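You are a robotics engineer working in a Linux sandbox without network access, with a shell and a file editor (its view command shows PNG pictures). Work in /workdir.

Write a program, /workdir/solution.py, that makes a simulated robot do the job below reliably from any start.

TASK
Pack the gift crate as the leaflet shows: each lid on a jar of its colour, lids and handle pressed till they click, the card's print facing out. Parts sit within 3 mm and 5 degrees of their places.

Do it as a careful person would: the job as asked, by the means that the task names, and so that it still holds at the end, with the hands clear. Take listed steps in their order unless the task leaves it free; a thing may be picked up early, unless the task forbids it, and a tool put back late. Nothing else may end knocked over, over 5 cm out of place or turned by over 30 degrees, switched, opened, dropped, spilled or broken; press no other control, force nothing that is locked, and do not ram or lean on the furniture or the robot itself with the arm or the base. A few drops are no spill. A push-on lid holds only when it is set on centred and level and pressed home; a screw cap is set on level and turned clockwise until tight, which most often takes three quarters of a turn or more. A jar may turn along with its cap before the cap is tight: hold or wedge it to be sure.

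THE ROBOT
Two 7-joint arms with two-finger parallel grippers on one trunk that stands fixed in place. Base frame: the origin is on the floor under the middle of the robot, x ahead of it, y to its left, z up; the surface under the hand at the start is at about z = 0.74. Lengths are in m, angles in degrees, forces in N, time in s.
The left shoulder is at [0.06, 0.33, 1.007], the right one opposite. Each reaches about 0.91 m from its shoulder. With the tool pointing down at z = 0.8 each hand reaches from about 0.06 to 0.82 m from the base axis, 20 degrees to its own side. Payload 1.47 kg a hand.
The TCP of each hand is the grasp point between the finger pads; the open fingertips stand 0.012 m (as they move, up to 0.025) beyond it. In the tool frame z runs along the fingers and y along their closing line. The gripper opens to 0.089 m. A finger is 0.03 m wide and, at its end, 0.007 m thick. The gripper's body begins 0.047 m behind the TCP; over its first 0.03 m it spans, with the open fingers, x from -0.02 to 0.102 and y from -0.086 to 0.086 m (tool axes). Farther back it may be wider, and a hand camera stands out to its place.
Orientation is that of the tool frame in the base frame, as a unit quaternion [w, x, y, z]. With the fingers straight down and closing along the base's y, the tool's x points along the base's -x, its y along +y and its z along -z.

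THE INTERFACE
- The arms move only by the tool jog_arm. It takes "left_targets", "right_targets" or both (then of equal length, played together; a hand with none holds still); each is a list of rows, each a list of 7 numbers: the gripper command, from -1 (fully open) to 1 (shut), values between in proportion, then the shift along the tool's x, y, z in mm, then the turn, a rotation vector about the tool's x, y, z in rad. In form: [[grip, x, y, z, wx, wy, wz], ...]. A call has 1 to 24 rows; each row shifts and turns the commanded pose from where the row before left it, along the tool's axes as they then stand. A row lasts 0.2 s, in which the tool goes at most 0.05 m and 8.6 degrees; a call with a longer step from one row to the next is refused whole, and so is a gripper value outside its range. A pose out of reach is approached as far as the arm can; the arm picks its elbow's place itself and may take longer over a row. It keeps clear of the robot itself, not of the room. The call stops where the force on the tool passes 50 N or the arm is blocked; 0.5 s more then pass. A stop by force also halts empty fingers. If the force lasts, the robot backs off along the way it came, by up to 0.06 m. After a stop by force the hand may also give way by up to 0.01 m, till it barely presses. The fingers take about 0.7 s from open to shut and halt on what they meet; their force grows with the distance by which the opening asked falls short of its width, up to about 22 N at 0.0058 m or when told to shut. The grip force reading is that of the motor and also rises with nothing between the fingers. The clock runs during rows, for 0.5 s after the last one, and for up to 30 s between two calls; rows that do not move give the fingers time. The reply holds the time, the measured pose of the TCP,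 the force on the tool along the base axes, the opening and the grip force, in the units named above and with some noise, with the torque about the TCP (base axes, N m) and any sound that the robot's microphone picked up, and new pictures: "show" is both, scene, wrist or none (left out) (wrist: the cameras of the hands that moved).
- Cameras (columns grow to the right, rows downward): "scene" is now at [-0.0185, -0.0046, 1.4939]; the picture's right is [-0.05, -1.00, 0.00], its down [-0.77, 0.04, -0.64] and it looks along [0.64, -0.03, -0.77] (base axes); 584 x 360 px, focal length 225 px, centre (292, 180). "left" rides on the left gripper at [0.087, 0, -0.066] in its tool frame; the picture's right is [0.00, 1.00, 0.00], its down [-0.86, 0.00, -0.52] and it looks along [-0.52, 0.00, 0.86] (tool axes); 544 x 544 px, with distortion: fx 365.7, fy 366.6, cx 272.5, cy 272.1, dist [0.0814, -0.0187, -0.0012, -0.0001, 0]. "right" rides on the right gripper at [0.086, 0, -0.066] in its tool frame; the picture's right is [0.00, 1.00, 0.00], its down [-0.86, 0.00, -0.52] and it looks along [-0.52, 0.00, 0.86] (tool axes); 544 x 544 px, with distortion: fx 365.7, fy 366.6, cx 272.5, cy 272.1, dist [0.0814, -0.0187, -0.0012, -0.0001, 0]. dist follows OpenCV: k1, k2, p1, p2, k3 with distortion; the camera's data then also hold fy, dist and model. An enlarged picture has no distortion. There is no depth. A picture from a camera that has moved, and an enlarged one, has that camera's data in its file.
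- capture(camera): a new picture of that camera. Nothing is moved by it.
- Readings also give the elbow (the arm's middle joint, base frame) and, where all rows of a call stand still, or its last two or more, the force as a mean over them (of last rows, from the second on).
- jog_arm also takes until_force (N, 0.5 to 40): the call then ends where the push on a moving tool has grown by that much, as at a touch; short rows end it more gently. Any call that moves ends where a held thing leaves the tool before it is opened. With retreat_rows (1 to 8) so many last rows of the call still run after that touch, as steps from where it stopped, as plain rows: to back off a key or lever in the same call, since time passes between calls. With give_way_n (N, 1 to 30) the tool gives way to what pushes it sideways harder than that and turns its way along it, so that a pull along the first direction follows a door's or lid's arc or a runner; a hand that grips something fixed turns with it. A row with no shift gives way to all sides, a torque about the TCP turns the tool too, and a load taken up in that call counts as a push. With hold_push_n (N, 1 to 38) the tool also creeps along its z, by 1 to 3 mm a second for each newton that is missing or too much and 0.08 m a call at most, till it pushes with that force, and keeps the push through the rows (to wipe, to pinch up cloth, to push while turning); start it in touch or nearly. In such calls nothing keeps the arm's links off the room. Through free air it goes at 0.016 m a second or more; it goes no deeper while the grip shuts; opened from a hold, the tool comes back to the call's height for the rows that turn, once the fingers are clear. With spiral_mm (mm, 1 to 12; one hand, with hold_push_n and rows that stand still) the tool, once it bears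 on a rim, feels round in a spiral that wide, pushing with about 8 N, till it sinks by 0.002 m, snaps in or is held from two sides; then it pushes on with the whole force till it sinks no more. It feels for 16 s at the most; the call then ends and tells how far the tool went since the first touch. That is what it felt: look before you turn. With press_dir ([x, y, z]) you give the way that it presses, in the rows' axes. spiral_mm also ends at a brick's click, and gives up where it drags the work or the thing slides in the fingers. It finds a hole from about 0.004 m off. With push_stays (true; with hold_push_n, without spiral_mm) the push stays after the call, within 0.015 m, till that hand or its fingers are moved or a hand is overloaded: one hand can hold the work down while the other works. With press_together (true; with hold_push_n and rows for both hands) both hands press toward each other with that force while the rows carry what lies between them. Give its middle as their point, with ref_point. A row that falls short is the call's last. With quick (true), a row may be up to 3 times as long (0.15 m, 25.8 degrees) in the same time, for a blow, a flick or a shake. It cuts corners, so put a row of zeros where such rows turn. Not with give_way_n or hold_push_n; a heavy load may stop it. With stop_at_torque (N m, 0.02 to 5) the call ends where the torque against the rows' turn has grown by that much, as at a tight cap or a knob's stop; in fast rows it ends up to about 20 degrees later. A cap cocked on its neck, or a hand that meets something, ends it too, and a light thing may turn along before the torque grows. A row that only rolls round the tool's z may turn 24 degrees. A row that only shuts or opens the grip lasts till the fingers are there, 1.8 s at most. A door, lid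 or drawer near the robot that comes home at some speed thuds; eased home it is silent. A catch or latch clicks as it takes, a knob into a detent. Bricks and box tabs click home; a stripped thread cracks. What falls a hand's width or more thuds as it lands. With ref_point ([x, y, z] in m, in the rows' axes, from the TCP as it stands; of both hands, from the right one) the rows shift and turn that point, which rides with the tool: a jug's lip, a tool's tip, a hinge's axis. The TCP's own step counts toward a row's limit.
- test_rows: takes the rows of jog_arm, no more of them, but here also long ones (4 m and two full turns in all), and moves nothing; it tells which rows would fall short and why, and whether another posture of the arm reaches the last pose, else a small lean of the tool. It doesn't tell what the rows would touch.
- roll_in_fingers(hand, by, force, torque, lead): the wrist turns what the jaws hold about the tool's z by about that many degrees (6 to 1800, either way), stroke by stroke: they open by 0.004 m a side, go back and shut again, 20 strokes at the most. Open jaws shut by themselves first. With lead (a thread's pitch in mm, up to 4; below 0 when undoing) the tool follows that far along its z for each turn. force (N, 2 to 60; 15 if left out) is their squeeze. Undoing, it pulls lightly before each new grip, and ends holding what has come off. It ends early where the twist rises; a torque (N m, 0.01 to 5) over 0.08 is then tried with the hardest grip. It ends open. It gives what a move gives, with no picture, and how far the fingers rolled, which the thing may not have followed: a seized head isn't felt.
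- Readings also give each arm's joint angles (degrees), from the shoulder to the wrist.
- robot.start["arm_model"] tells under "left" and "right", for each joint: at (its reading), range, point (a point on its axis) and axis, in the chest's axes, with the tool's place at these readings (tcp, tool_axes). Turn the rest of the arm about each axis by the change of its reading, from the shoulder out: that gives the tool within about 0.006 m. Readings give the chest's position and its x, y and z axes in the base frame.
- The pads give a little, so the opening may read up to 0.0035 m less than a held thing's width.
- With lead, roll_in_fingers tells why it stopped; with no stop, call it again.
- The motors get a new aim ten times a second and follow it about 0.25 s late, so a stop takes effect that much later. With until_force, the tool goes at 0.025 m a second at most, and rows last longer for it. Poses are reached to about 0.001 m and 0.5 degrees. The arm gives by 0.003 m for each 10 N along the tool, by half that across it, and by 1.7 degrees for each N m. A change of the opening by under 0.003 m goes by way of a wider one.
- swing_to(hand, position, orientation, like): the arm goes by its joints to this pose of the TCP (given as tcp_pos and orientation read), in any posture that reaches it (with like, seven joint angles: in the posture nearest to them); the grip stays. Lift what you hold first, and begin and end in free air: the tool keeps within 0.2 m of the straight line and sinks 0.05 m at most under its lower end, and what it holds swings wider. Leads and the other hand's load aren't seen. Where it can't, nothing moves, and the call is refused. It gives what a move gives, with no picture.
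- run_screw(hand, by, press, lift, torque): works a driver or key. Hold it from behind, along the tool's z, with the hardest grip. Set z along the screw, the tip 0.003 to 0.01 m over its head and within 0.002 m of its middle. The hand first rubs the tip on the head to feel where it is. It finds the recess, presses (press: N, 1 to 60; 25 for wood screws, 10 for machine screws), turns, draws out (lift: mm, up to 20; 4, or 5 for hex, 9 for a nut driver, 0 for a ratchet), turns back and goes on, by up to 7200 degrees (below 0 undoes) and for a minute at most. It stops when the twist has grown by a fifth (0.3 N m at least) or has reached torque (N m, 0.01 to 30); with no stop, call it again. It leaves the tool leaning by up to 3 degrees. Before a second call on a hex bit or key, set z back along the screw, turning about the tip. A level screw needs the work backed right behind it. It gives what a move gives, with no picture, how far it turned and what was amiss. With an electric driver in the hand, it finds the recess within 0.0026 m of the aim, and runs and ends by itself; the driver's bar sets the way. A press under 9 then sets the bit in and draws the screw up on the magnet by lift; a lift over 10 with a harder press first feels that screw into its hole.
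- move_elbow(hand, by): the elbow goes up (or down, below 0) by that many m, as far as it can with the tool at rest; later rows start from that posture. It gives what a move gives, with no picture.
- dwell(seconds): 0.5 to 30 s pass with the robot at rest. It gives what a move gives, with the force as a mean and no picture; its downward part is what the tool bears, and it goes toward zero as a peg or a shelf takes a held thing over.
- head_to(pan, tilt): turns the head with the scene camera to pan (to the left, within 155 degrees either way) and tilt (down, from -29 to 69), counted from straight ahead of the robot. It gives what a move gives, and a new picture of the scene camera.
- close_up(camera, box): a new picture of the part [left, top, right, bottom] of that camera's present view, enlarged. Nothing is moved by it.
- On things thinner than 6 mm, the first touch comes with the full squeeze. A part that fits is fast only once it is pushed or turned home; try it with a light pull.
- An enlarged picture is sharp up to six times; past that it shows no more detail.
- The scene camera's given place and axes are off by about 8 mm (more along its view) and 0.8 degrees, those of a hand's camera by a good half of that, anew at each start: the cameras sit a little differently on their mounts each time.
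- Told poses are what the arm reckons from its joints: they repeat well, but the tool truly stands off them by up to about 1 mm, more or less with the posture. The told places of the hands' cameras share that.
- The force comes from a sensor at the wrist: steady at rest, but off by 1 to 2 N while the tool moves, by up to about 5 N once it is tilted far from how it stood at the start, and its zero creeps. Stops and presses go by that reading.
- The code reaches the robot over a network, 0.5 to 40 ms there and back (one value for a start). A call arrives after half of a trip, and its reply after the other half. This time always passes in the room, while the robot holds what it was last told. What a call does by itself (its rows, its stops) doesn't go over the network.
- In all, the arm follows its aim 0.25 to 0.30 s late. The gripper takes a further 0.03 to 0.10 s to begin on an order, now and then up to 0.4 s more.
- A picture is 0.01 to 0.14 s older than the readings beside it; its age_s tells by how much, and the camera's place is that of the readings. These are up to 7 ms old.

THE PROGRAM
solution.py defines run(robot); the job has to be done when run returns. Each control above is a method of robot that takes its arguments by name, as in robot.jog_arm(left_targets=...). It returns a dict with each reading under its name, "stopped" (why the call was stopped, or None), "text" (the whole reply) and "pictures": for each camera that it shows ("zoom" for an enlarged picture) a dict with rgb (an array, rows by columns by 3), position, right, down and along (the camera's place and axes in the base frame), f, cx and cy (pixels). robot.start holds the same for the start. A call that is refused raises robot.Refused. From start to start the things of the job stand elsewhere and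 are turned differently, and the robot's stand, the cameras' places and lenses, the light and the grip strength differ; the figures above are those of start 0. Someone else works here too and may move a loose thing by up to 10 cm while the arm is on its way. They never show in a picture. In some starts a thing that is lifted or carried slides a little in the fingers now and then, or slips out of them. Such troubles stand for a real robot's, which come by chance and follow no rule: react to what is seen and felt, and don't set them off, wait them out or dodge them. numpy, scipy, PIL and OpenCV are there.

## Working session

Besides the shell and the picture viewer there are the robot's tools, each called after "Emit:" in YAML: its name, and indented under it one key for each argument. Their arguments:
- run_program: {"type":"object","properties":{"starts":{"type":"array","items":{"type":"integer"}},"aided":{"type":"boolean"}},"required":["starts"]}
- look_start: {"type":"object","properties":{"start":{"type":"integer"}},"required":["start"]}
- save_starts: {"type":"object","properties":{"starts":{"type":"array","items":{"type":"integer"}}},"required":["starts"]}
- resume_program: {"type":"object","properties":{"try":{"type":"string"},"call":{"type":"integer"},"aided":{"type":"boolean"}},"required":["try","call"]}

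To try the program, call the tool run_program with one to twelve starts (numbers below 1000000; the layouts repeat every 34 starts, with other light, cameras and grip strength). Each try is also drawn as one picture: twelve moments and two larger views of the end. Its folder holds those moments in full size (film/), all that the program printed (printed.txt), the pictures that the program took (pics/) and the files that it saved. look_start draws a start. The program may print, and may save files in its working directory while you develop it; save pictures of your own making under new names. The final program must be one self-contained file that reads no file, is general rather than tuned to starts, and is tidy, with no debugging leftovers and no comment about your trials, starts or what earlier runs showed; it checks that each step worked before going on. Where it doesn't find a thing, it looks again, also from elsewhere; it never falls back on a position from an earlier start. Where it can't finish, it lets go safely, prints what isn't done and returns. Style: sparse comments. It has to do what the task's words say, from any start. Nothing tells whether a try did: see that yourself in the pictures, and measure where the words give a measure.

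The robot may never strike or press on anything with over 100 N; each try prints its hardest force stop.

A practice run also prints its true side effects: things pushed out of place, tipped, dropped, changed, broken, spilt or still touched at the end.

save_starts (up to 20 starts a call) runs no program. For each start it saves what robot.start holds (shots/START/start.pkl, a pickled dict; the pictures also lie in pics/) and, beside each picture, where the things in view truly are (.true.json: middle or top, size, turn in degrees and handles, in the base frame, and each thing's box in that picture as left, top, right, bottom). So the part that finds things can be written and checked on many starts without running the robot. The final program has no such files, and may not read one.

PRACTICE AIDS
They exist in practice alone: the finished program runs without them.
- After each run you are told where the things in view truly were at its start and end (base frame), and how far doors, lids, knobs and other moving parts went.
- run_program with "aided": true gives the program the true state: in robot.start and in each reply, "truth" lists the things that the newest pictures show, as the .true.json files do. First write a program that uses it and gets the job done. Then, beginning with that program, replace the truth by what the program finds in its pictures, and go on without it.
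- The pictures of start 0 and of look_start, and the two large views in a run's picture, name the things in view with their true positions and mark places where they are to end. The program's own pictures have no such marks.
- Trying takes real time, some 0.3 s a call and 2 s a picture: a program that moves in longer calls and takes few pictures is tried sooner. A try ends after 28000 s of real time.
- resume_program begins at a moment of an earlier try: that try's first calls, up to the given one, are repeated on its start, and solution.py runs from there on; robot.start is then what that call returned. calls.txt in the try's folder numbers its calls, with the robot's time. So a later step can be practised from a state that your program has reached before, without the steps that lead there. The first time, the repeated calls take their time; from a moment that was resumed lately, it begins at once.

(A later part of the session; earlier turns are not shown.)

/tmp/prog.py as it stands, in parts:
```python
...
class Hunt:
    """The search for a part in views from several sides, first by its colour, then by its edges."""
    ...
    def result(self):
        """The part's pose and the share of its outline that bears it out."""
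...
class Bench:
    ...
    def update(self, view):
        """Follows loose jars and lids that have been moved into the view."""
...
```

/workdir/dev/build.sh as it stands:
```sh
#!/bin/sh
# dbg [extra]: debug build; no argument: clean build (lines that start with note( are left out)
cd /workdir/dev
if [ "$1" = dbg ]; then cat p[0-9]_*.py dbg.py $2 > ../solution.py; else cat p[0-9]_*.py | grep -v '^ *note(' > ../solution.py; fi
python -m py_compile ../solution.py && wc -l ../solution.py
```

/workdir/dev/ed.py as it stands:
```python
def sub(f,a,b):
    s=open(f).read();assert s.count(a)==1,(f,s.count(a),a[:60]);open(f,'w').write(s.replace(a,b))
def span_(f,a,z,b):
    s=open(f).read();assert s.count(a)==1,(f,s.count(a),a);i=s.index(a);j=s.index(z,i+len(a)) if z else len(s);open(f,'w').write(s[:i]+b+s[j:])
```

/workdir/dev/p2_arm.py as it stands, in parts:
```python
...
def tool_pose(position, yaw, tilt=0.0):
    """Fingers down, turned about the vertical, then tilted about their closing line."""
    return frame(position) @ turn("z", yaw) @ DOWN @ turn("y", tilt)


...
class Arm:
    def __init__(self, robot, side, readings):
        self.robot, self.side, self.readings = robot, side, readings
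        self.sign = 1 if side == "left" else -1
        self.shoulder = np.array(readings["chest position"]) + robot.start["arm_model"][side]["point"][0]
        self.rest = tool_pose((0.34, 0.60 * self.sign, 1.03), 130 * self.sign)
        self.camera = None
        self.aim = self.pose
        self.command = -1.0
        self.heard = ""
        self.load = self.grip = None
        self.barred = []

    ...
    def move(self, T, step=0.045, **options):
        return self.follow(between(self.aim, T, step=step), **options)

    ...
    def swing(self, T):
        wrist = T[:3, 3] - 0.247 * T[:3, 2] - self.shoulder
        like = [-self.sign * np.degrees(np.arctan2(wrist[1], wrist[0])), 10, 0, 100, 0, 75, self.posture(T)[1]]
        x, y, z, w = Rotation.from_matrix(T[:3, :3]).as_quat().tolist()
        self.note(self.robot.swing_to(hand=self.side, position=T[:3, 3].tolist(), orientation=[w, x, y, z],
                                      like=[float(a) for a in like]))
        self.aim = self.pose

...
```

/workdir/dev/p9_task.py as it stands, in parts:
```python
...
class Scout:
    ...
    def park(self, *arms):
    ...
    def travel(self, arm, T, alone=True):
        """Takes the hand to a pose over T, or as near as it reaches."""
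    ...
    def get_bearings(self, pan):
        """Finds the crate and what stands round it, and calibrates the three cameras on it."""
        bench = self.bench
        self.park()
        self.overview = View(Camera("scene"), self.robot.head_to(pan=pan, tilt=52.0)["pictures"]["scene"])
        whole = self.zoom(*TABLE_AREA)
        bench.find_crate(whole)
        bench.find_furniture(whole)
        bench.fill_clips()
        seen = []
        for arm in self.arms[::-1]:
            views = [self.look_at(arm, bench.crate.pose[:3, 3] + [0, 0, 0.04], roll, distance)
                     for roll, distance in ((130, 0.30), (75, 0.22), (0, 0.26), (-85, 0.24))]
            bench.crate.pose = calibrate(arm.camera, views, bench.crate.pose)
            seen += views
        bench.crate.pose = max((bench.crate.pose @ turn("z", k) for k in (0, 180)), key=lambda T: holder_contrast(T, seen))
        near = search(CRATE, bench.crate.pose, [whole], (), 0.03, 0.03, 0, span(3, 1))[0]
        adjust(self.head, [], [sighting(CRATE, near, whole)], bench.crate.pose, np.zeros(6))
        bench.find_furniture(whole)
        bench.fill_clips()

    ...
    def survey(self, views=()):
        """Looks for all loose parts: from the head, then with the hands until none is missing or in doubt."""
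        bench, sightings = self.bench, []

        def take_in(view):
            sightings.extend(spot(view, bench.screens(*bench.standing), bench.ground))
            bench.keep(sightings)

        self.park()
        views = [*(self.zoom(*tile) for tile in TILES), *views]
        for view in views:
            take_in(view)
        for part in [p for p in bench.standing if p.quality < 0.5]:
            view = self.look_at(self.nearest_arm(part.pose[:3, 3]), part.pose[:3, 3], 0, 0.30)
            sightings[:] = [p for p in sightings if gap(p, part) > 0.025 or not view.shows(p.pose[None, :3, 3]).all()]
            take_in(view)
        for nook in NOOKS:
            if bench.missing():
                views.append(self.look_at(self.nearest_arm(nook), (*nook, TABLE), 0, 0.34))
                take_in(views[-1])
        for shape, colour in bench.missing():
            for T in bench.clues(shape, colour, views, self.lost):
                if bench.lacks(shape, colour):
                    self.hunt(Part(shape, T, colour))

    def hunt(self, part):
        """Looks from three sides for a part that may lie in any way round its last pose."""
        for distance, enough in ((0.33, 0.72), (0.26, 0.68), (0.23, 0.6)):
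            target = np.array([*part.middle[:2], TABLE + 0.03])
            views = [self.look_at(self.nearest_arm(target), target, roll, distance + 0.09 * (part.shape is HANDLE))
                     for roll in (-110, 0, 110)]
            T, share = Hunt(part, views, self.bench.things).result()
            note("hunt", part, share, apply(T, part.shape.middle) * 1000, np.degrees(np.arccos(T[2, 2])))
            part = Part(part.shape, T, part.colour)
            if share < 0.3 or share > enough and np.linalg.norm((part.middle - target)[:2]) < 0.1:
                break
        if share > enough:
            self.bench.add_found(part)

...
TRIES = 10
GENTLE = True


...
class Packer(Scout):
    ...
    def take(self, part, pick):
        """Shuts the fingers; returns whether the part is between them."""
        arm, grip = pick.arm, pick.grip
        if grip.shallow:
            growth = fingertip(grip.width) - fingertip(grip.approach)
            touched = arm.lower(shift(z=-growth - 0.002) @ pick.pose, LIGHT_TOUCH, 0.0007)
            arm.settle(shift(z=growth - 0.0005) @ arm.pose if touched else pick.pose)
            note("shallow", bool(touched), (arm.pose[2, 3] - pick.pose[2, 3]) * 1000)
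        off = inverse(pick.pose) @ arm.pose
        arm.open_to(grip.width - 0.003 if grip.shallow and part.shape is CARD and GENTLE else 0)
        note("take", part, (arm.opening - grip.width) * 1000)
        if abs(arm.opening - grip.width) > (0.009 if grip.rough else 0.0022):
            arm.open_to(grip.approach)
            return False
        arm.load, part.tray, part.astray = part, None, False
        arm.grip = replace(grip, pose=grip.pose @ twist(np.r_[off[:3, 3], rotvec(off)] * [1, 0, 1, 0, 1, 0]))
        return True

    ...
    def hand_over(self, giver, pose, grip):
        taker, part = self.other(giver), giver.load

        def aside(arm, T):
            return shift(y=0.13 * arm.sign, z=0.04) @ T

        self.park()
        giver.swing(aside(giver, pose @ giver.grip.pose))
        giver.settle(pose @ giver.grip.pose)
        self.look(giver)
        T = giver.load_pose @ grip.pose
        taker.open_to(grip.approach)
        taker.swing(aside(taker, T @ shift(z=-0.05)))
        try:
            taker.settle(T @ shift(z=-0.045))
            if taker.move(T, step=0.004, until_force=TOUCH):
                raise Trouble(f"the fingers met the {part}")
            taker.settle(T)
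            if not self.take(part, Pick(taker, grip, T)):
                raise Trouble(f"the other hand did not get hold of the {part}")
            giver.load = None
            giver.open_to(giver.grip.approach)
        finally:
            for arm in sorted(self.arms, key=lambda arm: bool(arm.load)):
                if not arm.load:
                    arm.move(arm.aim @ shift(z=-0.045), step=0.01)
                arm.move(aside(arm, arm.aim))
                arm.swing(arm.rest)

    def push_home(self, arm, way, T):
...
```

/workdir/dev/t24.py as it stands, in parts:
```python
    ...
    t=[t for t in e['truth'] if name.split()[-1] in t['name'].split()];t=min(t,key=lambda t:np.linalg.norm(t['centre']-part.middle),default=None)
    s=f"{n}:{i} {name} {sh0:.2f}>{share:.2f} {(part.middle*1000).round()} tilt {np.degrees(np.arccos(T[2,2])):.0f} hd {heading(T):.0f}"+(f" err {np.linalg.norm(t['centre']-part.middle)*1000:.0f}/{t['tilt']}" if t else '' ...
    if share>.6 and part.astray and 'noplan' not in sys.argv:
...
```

View /workdir/pics/m.png

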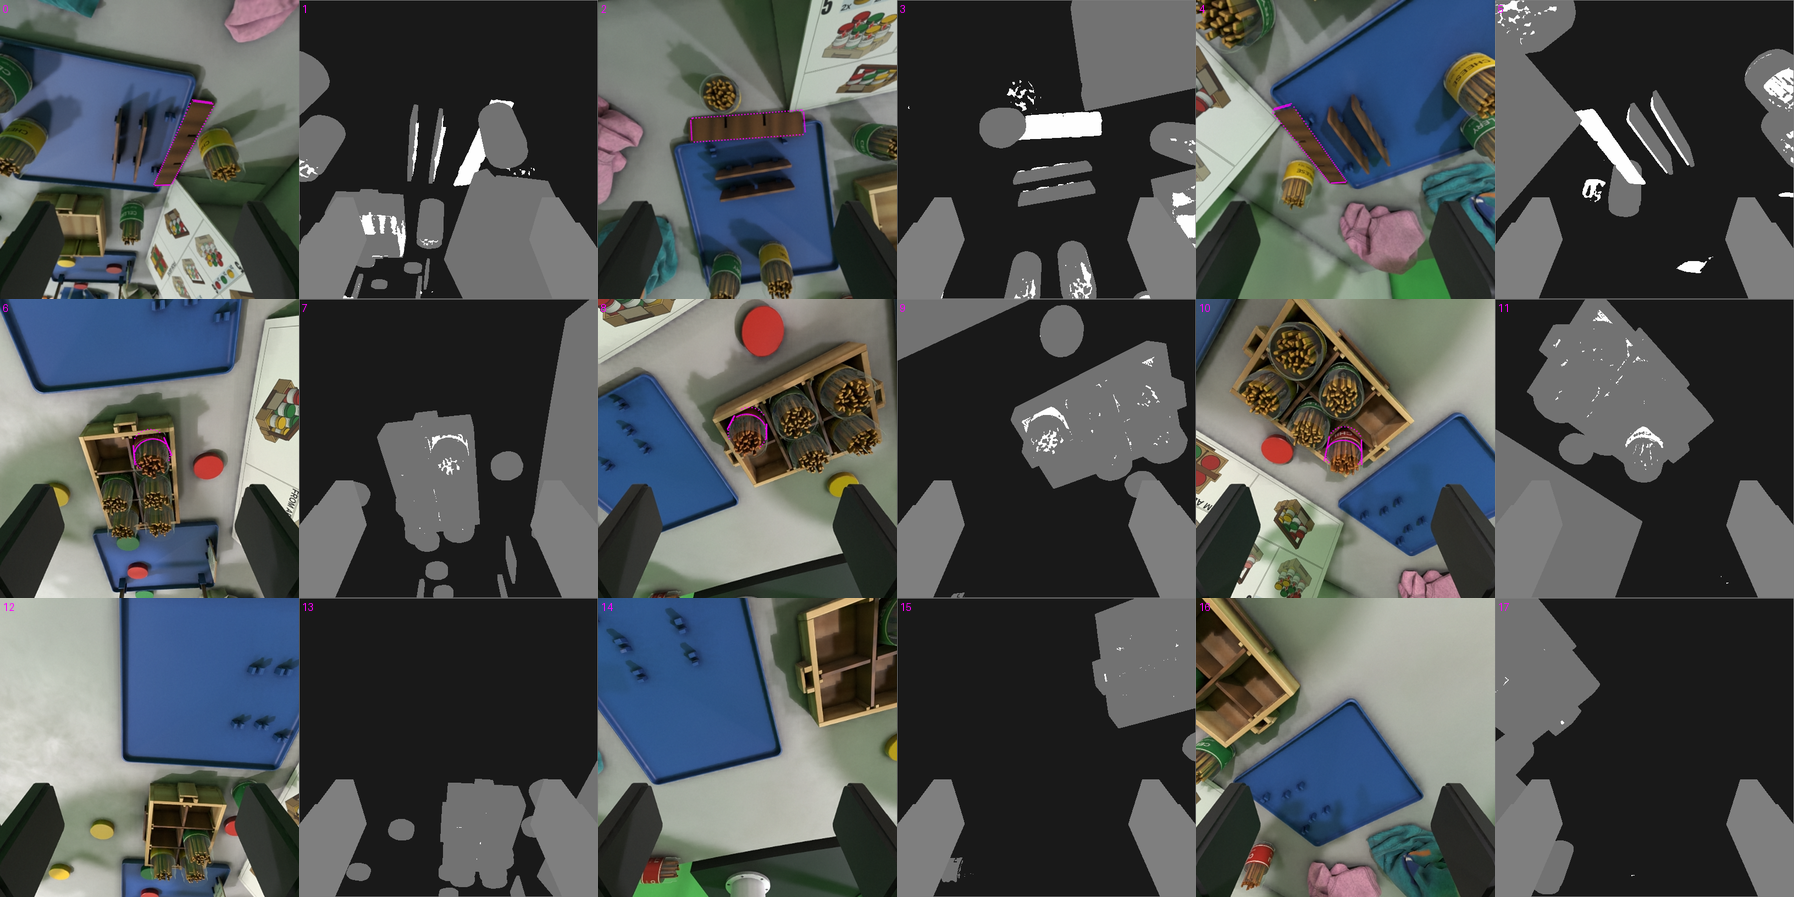

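```bash
cd /workdir/dev; cat > _e.py <<'E'
from ed import *
sub('p9_task.py','''            T, share = Hunt(part, views, self.bench.things).result()
''','''            for view in views:
                self.bench.update(view)
            T, share = Hunt(part, views, self.bench.things).result()
''')
E
python _e.py; sed -i 's/np.arccos(T\[2,2\])/np.arccos(T[2,2].clip(-1,1))/' t24.py; sed -i 's/np.arccos(T\[2, 2\])))/np.arccos(T[2, 2].clip(-1, 1))))/' p9_task.py; ./build.sh dbg drop4.py
```

```text
2373 ../solution.py
```

Emit:
run_program:
  starts: [6,8]
  aided: true

```text
start 6: the program ran to its end; ended at 315 s after 166 calls; force stops 0; side effects: none; picture: runs/026_start6/film.png
truly, at the start (base frame, m): gift crate middle [0.59, -0.06, 0.764], turned -90.0 degrees; long divider middle [0.728, 0.22, 0.766], turned -90.0 degrees; short divider middle [0.654, 0.22, 0.766], turned 0.0 degrees; short divider middle [0.691, 0.22, 0.766], turned 0.0 degrees; chilli jar middle [0.806, 0.276, 0.782], turned -110.0 degrees; chilli jar middle [0.402, 0.158, 0.782], turned -117.0 degrees; celery jar middle [0.391, 0.281, 0.782], turned 73.0 degrees; celery jar middle [0.727, -0.006, 0.782], turned 156.0 degrees; cheese jar middle [0.594, 0.3, 0.786], turned 30.0 degrees; cheese jar middle [0.415, 0.041, 0.782], turned -78.0 degrees; gift card middle [0.732, -0.304, 0.774], turned -90.0 degrees; red lid middle [0.393, -0.31, 0.746], turned -178.0 degrees; red lid middle [0.678, -0.326, 0.75], turned -59.0 degrees; green lid middle [0.811, -0.314, 0.746], turned 173.0 degrees; green lid middle [0.56, -0.343, 0.75], turned 35.0 degrees; yellow lid middle [0.42, -0.208, 0.746], turned -172.0 degrees
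truly, at the end (base frame, m): gift crate middle [0.589, -0.059, 0.764], turned -90.0 degrees; long divider middle [0.728, 0.22, 0.766], turned -90.0 degrees; short divider middle [0.654, 0.22, 0.766], turned 0.0 degrees; short divider middle [0.691, 0.22, 0.766], turned 0.0 degrees; chilli jar middle [0.806, 0.276, 0.782], turned -110.0 degrees; chilli jar middle [0.402, 0.158, 0.782], turned -117.0 degrees; celery jar middle [0.391, 0.281, 0.782], turned 73.0 degrees; celery jar middle [0.727, -0.006, 0.782], turned 156.0 degrees; cheese jar middle [0.594, 0.3, 0.786], turned 30.0 degrees; cheese jar middle [0.415, 0.041, 0.782], turned -78.0 degrees; gift card middle [0.522, -0.059, 0.78], turned -90.0 degrees; red lid middle [0.393, -0.31, 0.746], turned -178.0 degrees; red lid middle [0.678, -0.326, 0.75], turned -59.0 degrees; green lid middle [0.811, -0.314, 0.746], turned 173.0 degrees; green lid middle [0.56, -0.343, 0.75], turned 35.0 degrees; yellow lid middle [0.42, -0.208, 0.746], turned -172.0 degrees
[64|11] force 25.0 0.0028
[68|11] DROP card
[68|11] Trying again: the card was dropped.
[82|14] hunt card 0.9 [ 328.4 -127.8  741.9] 89.5
[89|14]   missing [] [('gift card', [0.331, -0.129, 0.741], 90)]
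[89|14] HARD
[102|16] shallow True -0.56
[105|16] force 27.6 0.056
[105|16] hand_over card
[165|19] The crate is packed.
[166|19] FINAL 16 worst 424.1 14 out
[166|19] calls 166 cpu 67

start 8: the program ran to its end; ended at 470 s after 246 calls; force stops 0; side effects: none; picture: runs/026_start8/film.png
truly, at the start (base frame, m): gift crate middle [0.59, -0.01, 0.764], turned -90.0 degrees; long divider middle [0.728, 0.27, 0.766], turned -90.0 degrees; short divider middle [0.654, 0.27, 0.766], turned 0.0 degrees; short divider middle [0.691, 0.27, 0.766], turned 0.0 degrees; chilli jar middle [0.866, 0.332, 0.782], turned -59.0 degrees; chilli jar middle [0.512, 0.19, 0.786], turned -10.0 degrees; celery jar middle [0.413, 0.286, 0.782], turned 62.0 degrees; celery jar middle [0.713, 0.088, 0.782], turned 80.0 degrees; cheese jar middle [0.603, 0.204, 0.786], turned -1.0 degrees; cheese jar middle [0.409, 0.12, 0.782], turned -40.0 degrees; gift card middle [0.732, -0.254, 0.774], turned -90.0 degrees; red lid middle [0.552, -0.325, 0.75], turned -13.0 degrees; red lid middle [0.724, -0.015, 0.746], turned 43.0 degrees; green lid middle [0.555, -0.444, 0.746], turned -44.0 degrees; green lid middle [0.546, -0.206, 0.75], turned 61.0 degrees; yellow lid middle [0.307, -0.226, 0.746], turned -146.0 degrees
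truly, at the end (base frame, m): gift crate middle [0.589, -0.01, 0.764], turned -90.0 degrees; long divider middle [0.728, 0.27, 0.766], turned -90.0 degrees; short divider middle [0.654, 0.27, 0.766], turned 0.0 degrees; short divider middle [0.691, 0.27, 0.766], turned 0.0 degrees; chilli jar middle [0.866, 0.332, 0.782], turned -59.0 degrees; chilli jar middle [0.512, 0.19, 0.786], turned -10.0 degrees; celery jar middle [0.413, 0.286, 0.782], turned 62.0 degrees; celery jar middle [0.713, 0.088, 0.782], turned 80.0 degrees; cheese jar middle [0.603, 0.204, 0.786], turned -1.0 degrees; cheese jar middle [0.409, 0.12, 0.782], turned -40.0 degrees; gift card middle [0.522, -0.01, 0.78], turned -90.0 degrees; red lid middle [0.552, -0.325, 0.75], turned -13.0 degrees; red lid middle [0.724, -0.015, 0.746], turned 43.0 degrees; green lid middle [0.555, -0.444, 0.746], turned -44.0 degrees; green lid middle [0.546, -0.206, 0.75], turned 61.0 degrees; yellow lid middle [0.307, -0.226, 0.746], turned -146.0 degrees
[65|11] force 25.0 0.003
[70|11] DROP card
[70|11] Trying again: the card was dropped.
[85|14] hunt card 0.99 [ 350.  -369.5  741.5] 91.3
[92|14]   missing [] [('gift card', [0.35, -0.369, 0.741], 90)]
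[104|16] confirm card 0.12 [-2.3  3.3]
[104|16] Trying again: the card is not where it was.
[119|19] hunt card 0.93 [ 317.1 -309.9  741.9] 91.2
[126|19]   missing [] [('gift card', [0.317, -0.309, 0.741], 90)]
[143|21] shallow True -0.58
[146|21] force 7.1 0.0559
[146|21] hand_over card
[148|21]   SLIP 295.1 taken at (286.0, [0.2898, -0.3085, 0.7622]) now [0.3346, 0.5815, 1.0246] in ['advance', '_w', 'hand_over', 'park']
[148|21] Trying again: the card slipped out of the fingers.
[163|24] hunt card 0.9 [367.2 575.4 741.7] 91.9
[170|24]   missing [] [('gift card', [0.368, 0.575, 0.741], 90)]
[186|26] shallow True -1.4
[189|26] force 7.8 0.0562
[189|26] hand_over card
[245|29] The crate is packed.
[246|29] FINAL 16 worst 441.9 14 out
[246|29] calls 246 cpu 125
```

```bash
cd /workdir/dev; cat > _e.py <<'E'
from ed import *
sub('p9_task.py',' and GENTLE else 0',' else 0')
sub('p9_task.py','GENTLE = True\n','')
sub('p2_arm.py','''        self.camera = None
''','''        self.ready = tool_pose((0.42, 0.22 * self.sign, 1.05), 100 * self.sign)
        self.camera = None
''')
sub('p9_task.py','''        self.park()
        giver.swing(aside(''','''        self.travel(giver, giver.ready)
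        giver.swing(aside(''')
sub('p9_task.py','''                arm.move(aside(arm, arm.aim))
                arm.swing(arm.rest)
''','''                arm.move(aside(arm, arm.aim))
                arm.swing(arm.ready if arm.load else arm.rest)
''')
E
python _e.py; python mock.py 0 | tail -2; ./build.sh dbg drop5.py
```

```text
  show: clearance 0.074 [  0.48 128.61] [ 0.42 33.46]
0 calls 444 28
2371 ../solution.py
```

Emit:
run_program:
  starts: [69,104,73,82,78,79]
  aided: true

```text
start 69: the program ran to its end; ended at 1940 s after 847 calls; force stops 0; side effects: none; picture: runs/027_start69/film.png
truly, at the start (base frame, m): gift crate middle [0.646, -0.176, 0.764], turned -91.0 degrees; long divider middle [0.788, 0.134, 0.766], turned -89.0 degrees; short divider middle [0.714, 0.132, 0.766], turned 1.0 degrees; short divider middle [0.751, 0.133, 0.766], turned 1.0 degrees; chilli jar middle [0.457, -0.03, 0.782], turned -58.0 degrees; chilli jar middle [0.47, -0.11, 0.782], turned -92.0 degrees; celery jar middle [0.435, 0.133, 0.782], turned -132.0 degrees; celery jar middle [0.77, -0.184, 0.782], turned 78.0 degrees; cheese jar middle [0.462, 0.245, 0.782], turned 151.0 degrees; cheese jar middle [0.61, 0.186, 0.786], turned 90.0 degrees; gift card middle [0.782, -0.404, 0.774], turned -90.0 degrees; red lid middle [0.396, -0.357, 0.746], turned 74.0 degrees; red lid middle [0.774, -0.284, 0.746], turned 127.0 degrees; green lid middle [0.601, -0.599, 0.746], turned -71.0 degrees; green lid middle [0.837, -0.452, 0.746], turned 32.0 degrees; yellow lid middle [0.461, -0.243, 0.746], turned -17.0 degrees
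truly, at the end (base frame, m): gift crate middle [0.647, -0.177, 0.764], turned -90.0 degrees; long divider middle [0.651, -0.177, 0.767], turned -90.0 degrees; short divider middle [0.735, 0.137, 0.758], turned 1.0 degrees; short divider middle [0.759, 0.135, 0.766], turned 1.0 degrees; chilli jar middle [0.457, -0.03, 0.782], turned -58.0 degrees; chilli jar middle [0.47, -0.11, 0.782], turned -92.0 degrees; celery jar middle [0.435, 0.133, 0.782], turned -132.0 degrees; celery jar middle [0.77, -0.184, 0.782], turned 78.0 degrees; cheese jar middle [0.462, 0.245, 0.782], turned 151.0 degrees; cheese jar middle [0.617, 0.187, 0.786], turned 91.0 degrees; gift card middle [0.58, -0.176, 0.78], turned -90.0 degrees; red lid middle [0.396, -0.357, 0.746], turned 74.0 degrees; red lid middle [0.774, -0.284, 0.746], turned 127.0 degrees; green lid middle [0.601, -0.599, 0.746], turned -71.0 degrees; green lid middle [0.837, -0.452, 0.746], turned 32.0 degrees; yellow lid middle [0.461, -0.243, 0.746], turned -17.0 degrees
2.2
[266|41]   missing [] [('short divider', [0.73, 0.135, 0.758], 51)]
[281|43] Trying again: the short divider could not be reached with the fingers.
[294|46] hunt short divider 0.81 [731.4 133.8 757.2] 53.7
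[311|49]   missing [] [('short divider', [0.73, 0.135, 0.758], 51)]
[326|51] Trying again: the short divider could not be reached with the fingers.
[339|54] hunt short divider 0.91 [731.2 134.2 757.1] 52.2
[353|56]   missing [] [('short divider', [0.731, 0.135, 0.758], 51)]
[371|58] Trying again: the short divider could not be reached with the fingers.
[384|61] hunt short divider 0.91 [731.3 134.4 757.2] 51.7
[404|64]   missing [] [('short divider', [0.731, 0.135, 0.758], 51)]
[417|66] Trying again: the short divider could not be reached with the fingers.
[430|69] hunt short divider 0.81 [733.  135.3 757.1] 53.0
[489|82] hunt green jar 0.7 [ 768.9 -183.3  783.1] 1.8
[499|85] hunt green jar 0.74 [ 769.6 -183.9  783.2] 0.94
[499|85]   missing [] [('short divider', [0.732, 0.136, 0.758], 51)]
[513|87] Trying again: the short divider could not be reached with the fingers.
[526|90] hunt short divider 0.91 [733.8 135.6 757.4] 53.8
[540|92]   missing [] [('short divider', [0.733, 0.136, 0.758], 51)]
[553|94] confirm short divider 0.48 [0.6 0.4]
[555|94] Trying again: the short divider could not be reached with the fingers.
[568|97] hunt short divider 0.93 [733.9 135.3 757.5] 53.0
[591|102]   missing [] [('short divider', [0.733, 0.136, 0.758], 51)]
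[604|104] Trying again: the short divider could not be reached with the fingers.
[617|107] hunt short divider 0.94 [734.1 135.6 756.8] 53.2
[631|109]   missing [] [('short divider', [0.733, 0.136, 0.758], 51)]
[642|111] confirm short divider 0.54 [0.1 0.3]
[644|111] Trying again: the short divider could not be reached with the fingers.
[657|114] hunt short divider 0.9 [734.8 135.8 756.8] 53.5
[680|119]   missing [] [('short divider', [0.734, 0.137, 0.758], 51)]
[689|121] confirm short divider 0.56 [0.4 0.1]
[691|121] Trying again: the short divider could not be reached with the fingers.
[691|121] FAILED short divider too many tries
[716|122] DROP card [ 0.768 -0.393  0.825]
[716|122] Trying again: the card was dropped.
[732|125] hunt card 0.88 [ 768.4 -392.4  772.8] 0.7
[793|138] hunt short divider 0.88 [735.3 136.7 757.8] 51.0
[793|138]   missing [] [('short divider', [0.735, 0.137, 0.758], 51)]
[846|142] Not packed: short divider, short divider.
[847|142] FINAL 16 worst 510.7 13 out
[847|142] calls 847 cpu 679

start 104: the program ran to its end; ended at 950 s after 543 calls; force stops 0; side effects: none; picture: runs/027_start104/film.png
truly, at the start (base frame, m): gift crate middle [0.628, -0.095, 0.764], turned -87.0 degrees; long divider middle [0.791, 0.177, 0.766], turned -91.0 degrees; short divider middle [0.717, 0.178, 0.766], turned -1.0 degrees; short divider middle [0.754, 0.178, 0.766], turned -1.0 degrees; chilli jar middle [0.37, 0.226, 0.782], turned -131.0 degrees; chilli jar middle [0.448, 0.051, 0.782], turned -132.0 degrees; celery jar middle [0.576, 0.261, 0.786], turned -91.0 degrees; celery jar middle [0.764, -0.022, 0.782], turned 123.0 degrees; cheese jar middle [0.579, 0.173, 0.786], turned 105.0 degrees; cheese jar middle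 [0.842, 0.233, 0.782], turned 7.0 degrees; gift card middle [0.782, -0.354, 0.774], turned -90.0 degrees; red lid middle [0.615, -0.568, 0.746], turned 97.0 degrees; red lid middle [0.736, -0.379, 0.75], turned 164.0 degrees; green lid middle [0.432, -0.103, 0.746], turned 17.0 degrees; green lid middle [0.491, -0.463, 0.746], turned 79.0 degrees; yellow lid middle [0.462, -0.225, 0.746], turned 104.0 degrees
truly, at the end (base frame, m): gift crate middle [0.629, -0.097, 0.764], turned -87.0 degrees; long divider middle [0.634, -0.097, 0.767], turned -87.0 degrees; short divider middle [0.635, -0.129, 0.767], turned 93.0 degrees; short divider middle [0.632, -0.065, 0.767], turned 93.0 degrees; chilli jar middle [0.37, 0.226, 0.782], turned -131.0 degrees; chilli jar middle [0.448, 0.051, 0.782], turned -132.0 degrees; celery jar middle [0.577, 0.262, 0.786], turned -91.0 degrees; celery jar middle [0.764, -0.022, 0.782], turned 123.0 degrees; cheese jar middle [0.58, 0.174, 0.786], turned 105.0 degrees; cheese jar middle [0.842, 0.233, 0.782], turned 7.0 degrees; gift card middle [0.563, -0.1, 0.78], turned -87.0 degrees; red lid middle [0.615, -0.568, 0.746], turned 97.0 degrees; red lid middle [0.737, -0.379, 0.75], turned 164.0 degrees; green lid middle [0.432, -0.103, 0.746], turned 17.0 degrees; green lid middle [0.491, -0.463, 0.746], turned 79.0 degrees; yellow lid middle [0.462, -0.225, 0.746], turned 104.0 degrees
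[87|16]     jog_arm t=138.8 None thud
[89|16] DROP long divider [0.806 0.173 0.833]
[89|16] Trying again: the long divider was dropped.
[104|19] hunt long divider 0.94 [801.1 170.4 763.6] 25.7
[129|24]   missing [] [('long divider', [0.801, 0.17, 0.763], 27)]
[193|29] DROP short divider [0.716 0.173 0.847]
[193|29] Trying again: the short divider was dropped.
[208|32] hunt short divider 0.88 [692.  182.  754.8] 114.1
[233|37]   missing [] [('short divider', [0.692, 0.182, 0.754], 114)]
[248|39] shallow False -0.23
[259|39] Trying again: the short divider had to be laid down.
[274|42] hunt short divider 0.98 [351.1 362.2 741.4] 91.4
[299|47]   missing [] [('short divider', [0.351, 0.362, 0.742], 90)]
[319|49] shallow True -0.38
[322|49] hand_over short divider
[446|56] DROP card [ 0.775 -0.347  0.837]
[446|56] Trying again: the card was dropped.
[462|59] hunt card 0.89 [ 776.9 -347.   789. ] 0.72
[542|68] The crate is packed.
[543|68] FINAL 16 worst 540.1 11 out
[543|68] calls 543 cpu 167

start 73: the program ran to its end; ended at 3230 s after 1457 calls; force stops 0; side effects: none; picture: runs/027_start73/film.png
truly, at the start (base frame, m): gift crate middle [0.524, -0.045, 0.764], turned -176.0 degrees; long divider middle [0.778, 0.27, 0.766], turned -90.0 degrees; short divider middle [0.704, 0.27, 0.766], turned 0.0 degrees; short divider middle [0.741, 0.27, 0.766], turned 0.0 degrees; chilli jar middle [0.382, 0.23, 0.782], turned -126.0 degrees; chilli jar middle [0.735, -0.013, 0.782], turned -87.0 degrees; celery jar middle [0.468, 0.239, 0.782], turned 81.0 degrees; celery jar middle [0.867, 0.302, 0.782], turned 27.0 degrees; cheese jar middle [0.576, 0.357, 0.786], turned 146.0 degrees; cheese jar middle [0.646, 0.216, 0.786], turned 153.0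 degrees; gift card middle [0.782, -0.254, 0.774], turned -90.0 degrees; red lid middle [0.718, -0.447, 0.746], turned -65.0 degrees; red lid middle [0.732, -0.094, 0.746], turned 70.0 degrees; green lid middle [0.644, -0.212, 0.75], turned -90.0 degrees; green lid middle [0.437, -0.222, 0.746], turned -79.0 degrees; yellow lid middle [0.604, -0.477, 0.746], turned -104.0 degrees
truly, at the end (base frame, m): gift crate middle [0.523, -0.045, 0.764], turned -176.0 degrees; long divider middle [0.791, 0.284, 0.758], turned -90.0 degrees; short divider middle [0.71, 0.263, 0.756], turned -179.0 degrees; short divider middle [0.767, 0.27, 0.766], turned 0.0 degrees; chilli jar middle [0.366, 0.228, 0.782], turned -121.0 degrees; chilli jar middle [0.735, -0.013, 0.782], turned -87.0 degrees; celery jar middle [0.416, 0.241, 0.782], turned 81.0 degrees; celery jar middle [0.867, 0.302, 0.782], turned 27.0 degrees; cheese jar middle [0.628, 0.294, 0.786], turned 147.0 degrees; cheese jar middle [0.667, 0.216, 0.786], turned 154.0 degrees; gift card middle [0.52, 0.022, 0.78], turned -176.0 degrees; red lid middle [0.718, -0.447, 0.746], turned -65.0 degrees; red lid middle [0.732, -0.094, 0.746], turned 70.0 degrees; green lid middle [0.645, -0.212, 0.75], turned -90.0 degrees; green lid middle [0.437, -0.222, 0.746], turned -79.0 degrees; yellow lid middle [0.604, -0.477, 0.746], turned -104.0 degrees
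] take short divider 6.0
[872|154] Trying again: the short divider was not between the fingers.
[886|157] hunt short divider 0.82 [626.4 267.6 756.7] 122.8
[923|164]   missing [] [('long divider', [0.706, 0.283, 0.758], 51), ('short divider', [0.627, 0.268, 0.757], 123)]
[941|166] take short divider 7.2
[942|166] Trying again: the short divider was not between the fingers.
[956|169] hunt short divider 0.87 [624.6 268.1 756.9] 121.8
[993|176]   missing [] [('long divider', [0.706, 0.283, 0.758], 51), ('short divider', [0.625, 0.268, 0.756], 122)]
[1006|178] take short divider 6.8
[1007|178] Trying again: the short divider was not between the fingers.
[1021|181] hunt short divider 0.87 [624.9 266.8 756.5] 120.4
[1058|188]   missing [] [('long divider', [0.706, 0.283, 0.758], 51), ('short divider', [0.625, 0.267, 0.756], 121)]
[1078|190] take short divider 6.8
[1079|190] Trying again: the short divider was not between the fingers.
[1093|193] hunt short divider 0.86 [624.6 266.2 756.5] 120.2
[1130|200]   missing [] [('long divider', [0.706, 0.283, 0.758], 51), ('short divider', [0.625, 0.267, 0.756], 120)]
[1146|202] take short divider 6.4
[1147|202] Trying again: the short divider was not between the fingers.
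[1161|205] hunt short divider 0.83 [624.6 266.4 755.9] 119.5
[1198|212]   missing [] [('long divider', [0.706, 0.283, 0.758], 51), ('short divider', [0.625, 0.267, 0.756], 120)]
[1211|214] take short divider 6.4
[1212|214] Trying again: the short divider was not between the fingers.
[1226|217] hunt short divider 0.85 [624.1 266.4 755.9] 119.0
[1263|224]   missing [] [('long divider', [0.707, 0.283, 0.758], 51), ('short divider', [0.625, 0.266, 0.756], 119)]
[1282|226] take short divider 7.2
[1283|226] Trying again: the short divider was not between the fingers.
[1283|226] FAILED short divider too many tries
[1305|227]     jog_arm t=2930.3 None thud
[1307|227] DROP card [ 0.765 -0.255  0.853]
[1307|227] Trying again: the card was dropped.
[1322|230] hunt card 0.95 [ 764.5 -257.2  772.9] 0.26
[1378|241] hunt short divider 0.87 [624.5 265.4 755.7] 118.4
[1378|241]   missing [] [('long divider', [0.707, 0.283, 0.758], 51), ('short divider', [0.625, 0.266, 0.755], 119)]
[1404|244] load card 0.64 [ 0.5  0.1 -0.2] 0.09
[1426|245] slide [580.2 394.9 770.6] [78.3 -1.6] 0.01
[1443|246] slide [684.1 147.8 770.6] [-25.4  -1.5] 0.0
[1456|247] Not packed: long divider, short divider, short divider.
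[1457|247] FINAL 16 worst 470.4 14 out
[1457|247] calls 1457 cpu 1125

start 82: the program ran to its end; ended at 2166 s after 999 calls; force stops 0; side effects: none; picture: runs/027_start82/film.png
truly, at the start (base frame, m): gift crate middle [0.7, -0.155, 0.764], turned -1.0 degrees; long divider middle [0.778, 0.17, 0.766], turned -90.0 degrees; short divider middle [0.704, 0.17, 0.766], turned 0.0 degrees; short divider middle [0.741, 0.17, 0.766], turned 0.0 degrees; chilli jar middle [0.645, 0.077, 0.786], turned 16.0 degrees; chilli jar middle [0.659, -0.022, 0.782], turned 41.0 degrees; celery jar middle [0.895, 0.197, 0.782], turned 0.0 degrees; celery jar middle [0.455, 0.005, 0.782], turned -164.0 degrees; cheese jar middle [0.468, 0.18, 0.782], turned -171.0 degrees; cheese jar middle [0.585, 0.211, 0.786], turned 115.0 degrees; gift card middle [0.787, -0.354, 0.774], turned -91.0 degrees; red lid middle [0.401, -0.357, 0.746], turned 110.0 degrees; red lid middle [0.673, -0.303, 0.75], turned -46.0 degrees; green lid middle [0.515, -0.194, 0.746], turned 116.0 degrees; green lid middle [0.565, -0.307, 0.75], turned 32.0 degrees; yellow lid middle [0.831, -0.435, 0.746], turned -94.0 degrees
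truly, at the end (base frame, m): gift crate middle [0.7, -0.155, 0.764], turned 0.0 degrees; long divider middle [0.7, -0.151, 0.767], turned 0.0 degrees; short divider middle [0.668, -0.151, 0.767], turned -1.0 degrees; short divider middle [0.732, -0.151, 0.767], turned 0.0 degrees; chilli jar middle [0.643, 0.079, 0.786], turned 16.0 degrees; chilli jar middle [0.659, -0.022, 0.782], turned 41.0 degrees; celery jar middle [0.895, 0.197, 0.782], turned 0.0 degrees; celery jar middle [0.455, 0.005, 0.782], turned -164.0 degrees; cheese jar middle [0.417, 0.181, 0.782], turned -171.0 degrees; cheese jar middle [0.579, 0.211, 0.786], turned 116.0 degrees; gift card middle [0.701, -0.222, 0.78], turned 0.0 degrees; red lid middle [0.401, -0.357, 0.746], turned 110.0 degrees; red lid middle [0.672, -0.303, 0.75], turned -45.0 degrees; green lid middle [0.515, -0.194, 0.746], turned 116.0 degrees; green lid middle [0.563, -0.307, 0.75], turned 32.0 degrees; yellow lid middle [0.831, -0.435, 0.746], turned -94.0 degrees
('long divider', [0.719, 0.181, 0.764], 170)]
[330|45] hand_over long divider
[387|49] confirm short divider 0.14 [-1.9 -0.1]
[387|49] Trying again: the short divider is not where it was.
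[400|52] hunt short divider 0.9 [692.  171.4 766.6] 0.27
[427|54] DROP short divider [0.703 0.17  0.821]
[427|54] Trying again: the short divider was dropped.
[442|57] hunt short divider 0.95 [712.1 179.8 757.1] 78.7
[449|57]   missing [] [('short divider', [0.713, 0.18, 0.757], 75)]
[471|59] shallow True 3.0
[472|59] take short divider -40.0
[473|59] Trying again: the short divider was not between the fingers.
[487|62] hunt short divider 0.94 [730.3 181.6 760.4] 87.3
[494|62]   missing [] [('short divider', [0.731, 0.182, 0.76], 84)]
[512|64] shallow True 0.4
[513|64] take short divider -29.5
[514|64] Trying again: the short divider was not between the fingers.
[528|67] hunt short divider 0.91 [740.2 182.7 764.8] 0.28
[551|69] hand_over short divider
[591|72] miss short divider 40.8 True
[606|74] miss short divider 40.8 True
[617|75] miss short divider 40.6 True
[645|77] confirm short divider 0.19 [ 5.1 -0.1]
[645|77] Trying again: the short divider is not where it was.
[659|80] hunt short divider 0.97 [674.8 176.1 766.4] 0.15
[730|85]     jog_arm t=1605.6 None thud
[732|85] DROP card [ 0.779 -0.35   0.853]
[732|85] Trying again: the card was dropped.
[748|88] hunt card 0.93 [ 743.2 -352.1  745.6] 90.6
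[755|88]   missing [] [('gift card', [0.743, -0.352, 0.745], 90)]
[755|88] slide [ 716.  -266.1  770.6] [-80.   1.] 0.01
[769|89] Trying again: the card had to be drawn nearer with the tray.
[782|92] moved red lid [ 593.9 -300.8]
[782|92] moved yellow lid [ 600.9 -403.5]
[782|92] moved green lid [ 486.  -305.5]
[782|92] hunt card 0.97 [ 663.1 -350.3  745.9] 91.0
[789|92]   missing [] [('gift card', [0.663, -0.351, 0.745], 90)]
[789|92] shove card [ 657.2 -298.6  769.2] [  7.4 -64.6   0. ] 0.0 False
[802|93] Trying again: the card had to be pushed free.
[816|96] hunt card 0.95 [ 670.  -403.   745.5] 90.3
[823|96]   missing [] [('gift card', [0.67, -0.403, 0.745], 90)]
[840|98] shallow True 0.17
[843|98] hand_over card
[876|99] Trying again: the card had to be laid down.
[890|102] hunt card 0.87 [330.7  79.6 768.3] 0.23
[944|106] slide [444.3 120.6 770.6] [76.9 -0.9] 0.0
[961|107] slide [ 537.1 -263.7  770.6] [78.7 -1.3] 0.01
[978|108] slide [675.5 316.  770.6] [-18.9 -21.5] 0.0
[998|109] The crate is packed.
[999|109] FINAL 16 worst 459.0 11 out
[999|109] calls 999 cpu 657

start 78: the program ran to its end; ended at 784 s after 432 calls; force stops 0; side effects: none; picture: runs/027_start78/film.png
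truly, at the start (base frame, m): gift crate middle [0.615, 0.067, 0.764], turned -1.0 degrees; long divider middle [0.724, 0.319, 0.766], turned -92.0 degrees; short divider middle [0.65, 0.321, 0.766], turned -2.0 degrees; short divider middle [0.687, 0.32, 0.766], turned -2.0 degrees; chilli jar middle [0.591, 0.368, 0.786], turned 91.0 degrees; chilli jar middle [0.395, 0.25, 0.782], turned 95.0 degrees; celery jar middle [0.511, 0.405, 0.786], turned -92.0 degrees; celery jar middle [0.571, 0.283, 0.786], turned 153.0 degrees; cheese jar middle [0.9, 0.3, 0.782], turned 72.0 degrees; cheese jar middle [0.446, 0.085, 0.782], turned -118.0 degrees; gift card middle [0.732, -0.204, 0.774], turned -90.0 degrees; red lid middle [0.409, -0.186, 0.746], turned -104.0 degrees; red lid middle [0.674, -0.162, 0.75], turned -90.0 degrees; green lid middle [0.554, -0.169, 0.75], turned -15.0 degrees; green lid middle [0.674, -0.246, 0.75], turned -90.0 degrees; yellow lid middle [0.399, -0.085, 0.746], turned 2.0 degrees
truly, at the end (base frame, m): gift crate middle [0.614, 0.067, 0.764], turned -1.0 degrees; long divider middle [0.614, 0.071, 0.767], turned -2.0 degrees; short divider middle [0.582, 0.073, 0.767], turned -1.0 degrees; short divider middle [0.646, 0.071, 0.767], turned -1.0 degrees; chilli jar middle [0.589, 0.368, 0.786], turned 91.0 degrees; chilli jar middle [0.395, 0.25, 0.782], turned 95.0 degrees; celery jar middle [0.509, 0.405, 0.786], turned -92.0 degrees; celery jar middle [0.569, 0.283, 0.786], turned 153.0 degrees; cheese jar middle [0.9, 0.3, 0.782], turned 72.0 degrees; cheese jar middle [0.446, 0.085, 0.782], turned -118.0 degrees; gift card middle [0.613, 0.0, 0.78], turned -1.0 degrees; red lid middle [0.409, -0.186, 0.746], turned -104.0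 degrees; red lid middle [0.674, -0.162, 0.75], turned -90.0 degrees; green lid middle [0.554, -0.169, 0.75], turned -15.0 degrees; green lid middle [0.675, -0.246, 0.75], turned -90.0 degrees; yellow lid middle [0.399, -0.085, 0.746], turned 2.0 degrees
[65|11]     jog_arm t=108.6 None thud
[67|11] DROP long divider [0.734 0.312 0.831]
[67|11] Trying again: the long divider was dropped.
[82|14] hunt long divider 0.95 [734.2 312.4 765.3] 0.28
[113|17] load long divider 0.71 [-0.6 -0.2  6.8] 2.0
[158|19] DROP short divider [0.682 0.323 0.829]
[158|19] Trying again: the short divider was dropped.
[173|22] hunt short divider 0.99 [682.  324.1 781.4] 0.35
[239|27]   SLIP 437.2 taken at (433.9, [0.6509, 0.295, 0.7946]) now [0.6499, 0.2959, 0.9081] in ['advance', '_fetch2', 'fetch', 'rise']
[239|27] Trying again: the short divider slipped out of the fingers.
[254|30] hunt short divider 0.94 [647.3 296.1 766.6] 1.5
[281|33] load short divider 0.77 [ 1.2 -0.2  2.2] 3.5
[325|35] DROP card [ 0.737 -0.208  0.832]
[325|35] Trying again: the card was dropped.
[341|38] hunt card 0.89 [ 703.4 -208.1  760.6] 93.6
[348|38]   missing [] [('gift card', [0.704, -0.209, 0.76], 94)]
[369|40] shallow True -1.1
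[372|40] hand_over card
[431|43] The crate is packed.
[432|43] FINAL 16 worst 320.3 11 out
[432|43] calls 432 cpu 151

start 79: the program ran to its end; ended at 817 s after 450 calls; force stops 0; side effects: none; picture: runs/027_start79/film.png
truly, at the start (base frame, m): gift crate middle [0.59, -0.06, 0.764], turned -90.0 degrees; long divider middle [0.728, 0.22, 0.766], turned -90.0 degrees; short divider middle [0.654, 0.22, 0.766], turned 0.0 degrees; short divider middle [0.691, 0.22, 0.766], turned 0.0 degrees; chilli jar middle [0.605, 0.136, 0.786], turned 26.0 degrees; chilli jar middle [0.793, 0.286, 0.782], turned 39.0 degrees; celery jar middle [0.355, 0.198, 0.782], turned -130.0 degrees; celery jar middle [0.367, 0.082, 0.782], turned -160.0 degrees; cheese jar middle [0.589, 0.314, 0.786], turned 157.0 degrees; cheese jar middle [0.543, 0.225, 0.786], turned 22.0 degrees; gift card middle [0.732, -0.304, 0.774], turned -90.0 degrees; red lid middle [0.514, -0.346, 0.75], turned -90.0 degrees; red lid middle [0.456, 0.001, 0.746], turned 114.0 degrees; green lid middle [0.396, -0.428, 0.746], turned -83.0 degrees; green lid middle [0.664, -0.315, 0.75], turned 6.0 degrees; yellow lid middle [0.714, -0.102, 0.746], turned -172.0 degrees
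truly, at the end (base frame, m): gift crate middle [0.59, -0.059, 0.764], turned -91.0 degrees; long divider middle [0.594, -0.059, 0.767], turned 89.0 degrees; short divider middle [0.594, -0.027, 0.767], turned 89.0 degrees; short divider middle [0.593, -0.091, 0.767], turned -91.0 degrees; chilli jar middle [0.605, 0.136, 0.786], turned 26.0 degrees; chilli jar middle [0.793, 0.286, 0.782], turned 39.0 degrees; celery jar middle [0.355, 0.198, 0.782], turned -130.0 degrees; celery jar middle [0.367, 0.082, 0.782], turned -160.0 degrees; cheese jar middle [0.589, 0.314, 0.786], turned 157.0 degrees; cheese jar middle [0.543, 0.225, 0.786], turned 22.0 degrees; gift card middle [0.523, -0.059, 0.78], turned 90.0 degrees; red lid middle [0.515, -0.345, 0.75], turned -90.0 degrees; red lid middle [0.456, 0.001, 0.746], turned 114.0 degrees; green lid middle [0.396, -0.428, 0.746], turned -83.0 degrees; green lid middle [0.665, -0.315, 0.75], turned 6.0 degrees; yellow lid middle [0.714, -0.102, 0.746], turned -172.0 degrees
[63|11] DROP long divider [0.727 0.221 0.858]
[63|11] Trying again: the long divider was dropped.
[78|14] hunt long divider 0.93 [728.  223.1 766.3] 0.41
[107|17] load long divider 0.88 [-6.2 -0.   0.7] 0.38
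[113|18] TRUE long divider [ 6.4  0.6 -0.2] 0
[121|18] press long divider 20.4 20.5 7 
[126|19] load long divider 0.89 [ 2.7  0.  -3.4] 13.4
[172|21] DROP short divider [0.699 0.211 0.822]
[172|21] Trying again: the short divider was dropped.
[187|24] hunt short divider 0.94 [722.8 210.6 755.2] 89.5
[194|24]   missing [] [('short divider', [0.722, 0.21, 0.755], 90)]
[215|26] shallow False -0.1
[218|26] hand_over short divider
[247|28] load short divider 0.97 [6.1 0.  0.6] 0.13
[253|29] TRUE short divider [-6.7  0.  -0.3] 0
[259|29] press short divider 13.9 13.2 7 
[264|30] load short divider 0.87 [-3.6  0.1 -4.2] 17.2
[352|35] DROP card [ 0.743 -0.31   0.821]
[352|35] Trying again: the card was dropped.
[368|38] hunt card 0.74 [ 747.8 -310.6  773.5] 170.9
[378|39] confirm card 0.48 [-4.5 -0.4]
[384|40] confirm card 0.53 [-0.3  3.5]
[391|40] hand_over card
[422|42] flipped card [-6.3  7.2 -9.2  8.3]
[449|43] The crate is packed.
[450|43] FINAL 16 worst 437.4 12 out
[450|43] calls 450 cpu 123
```

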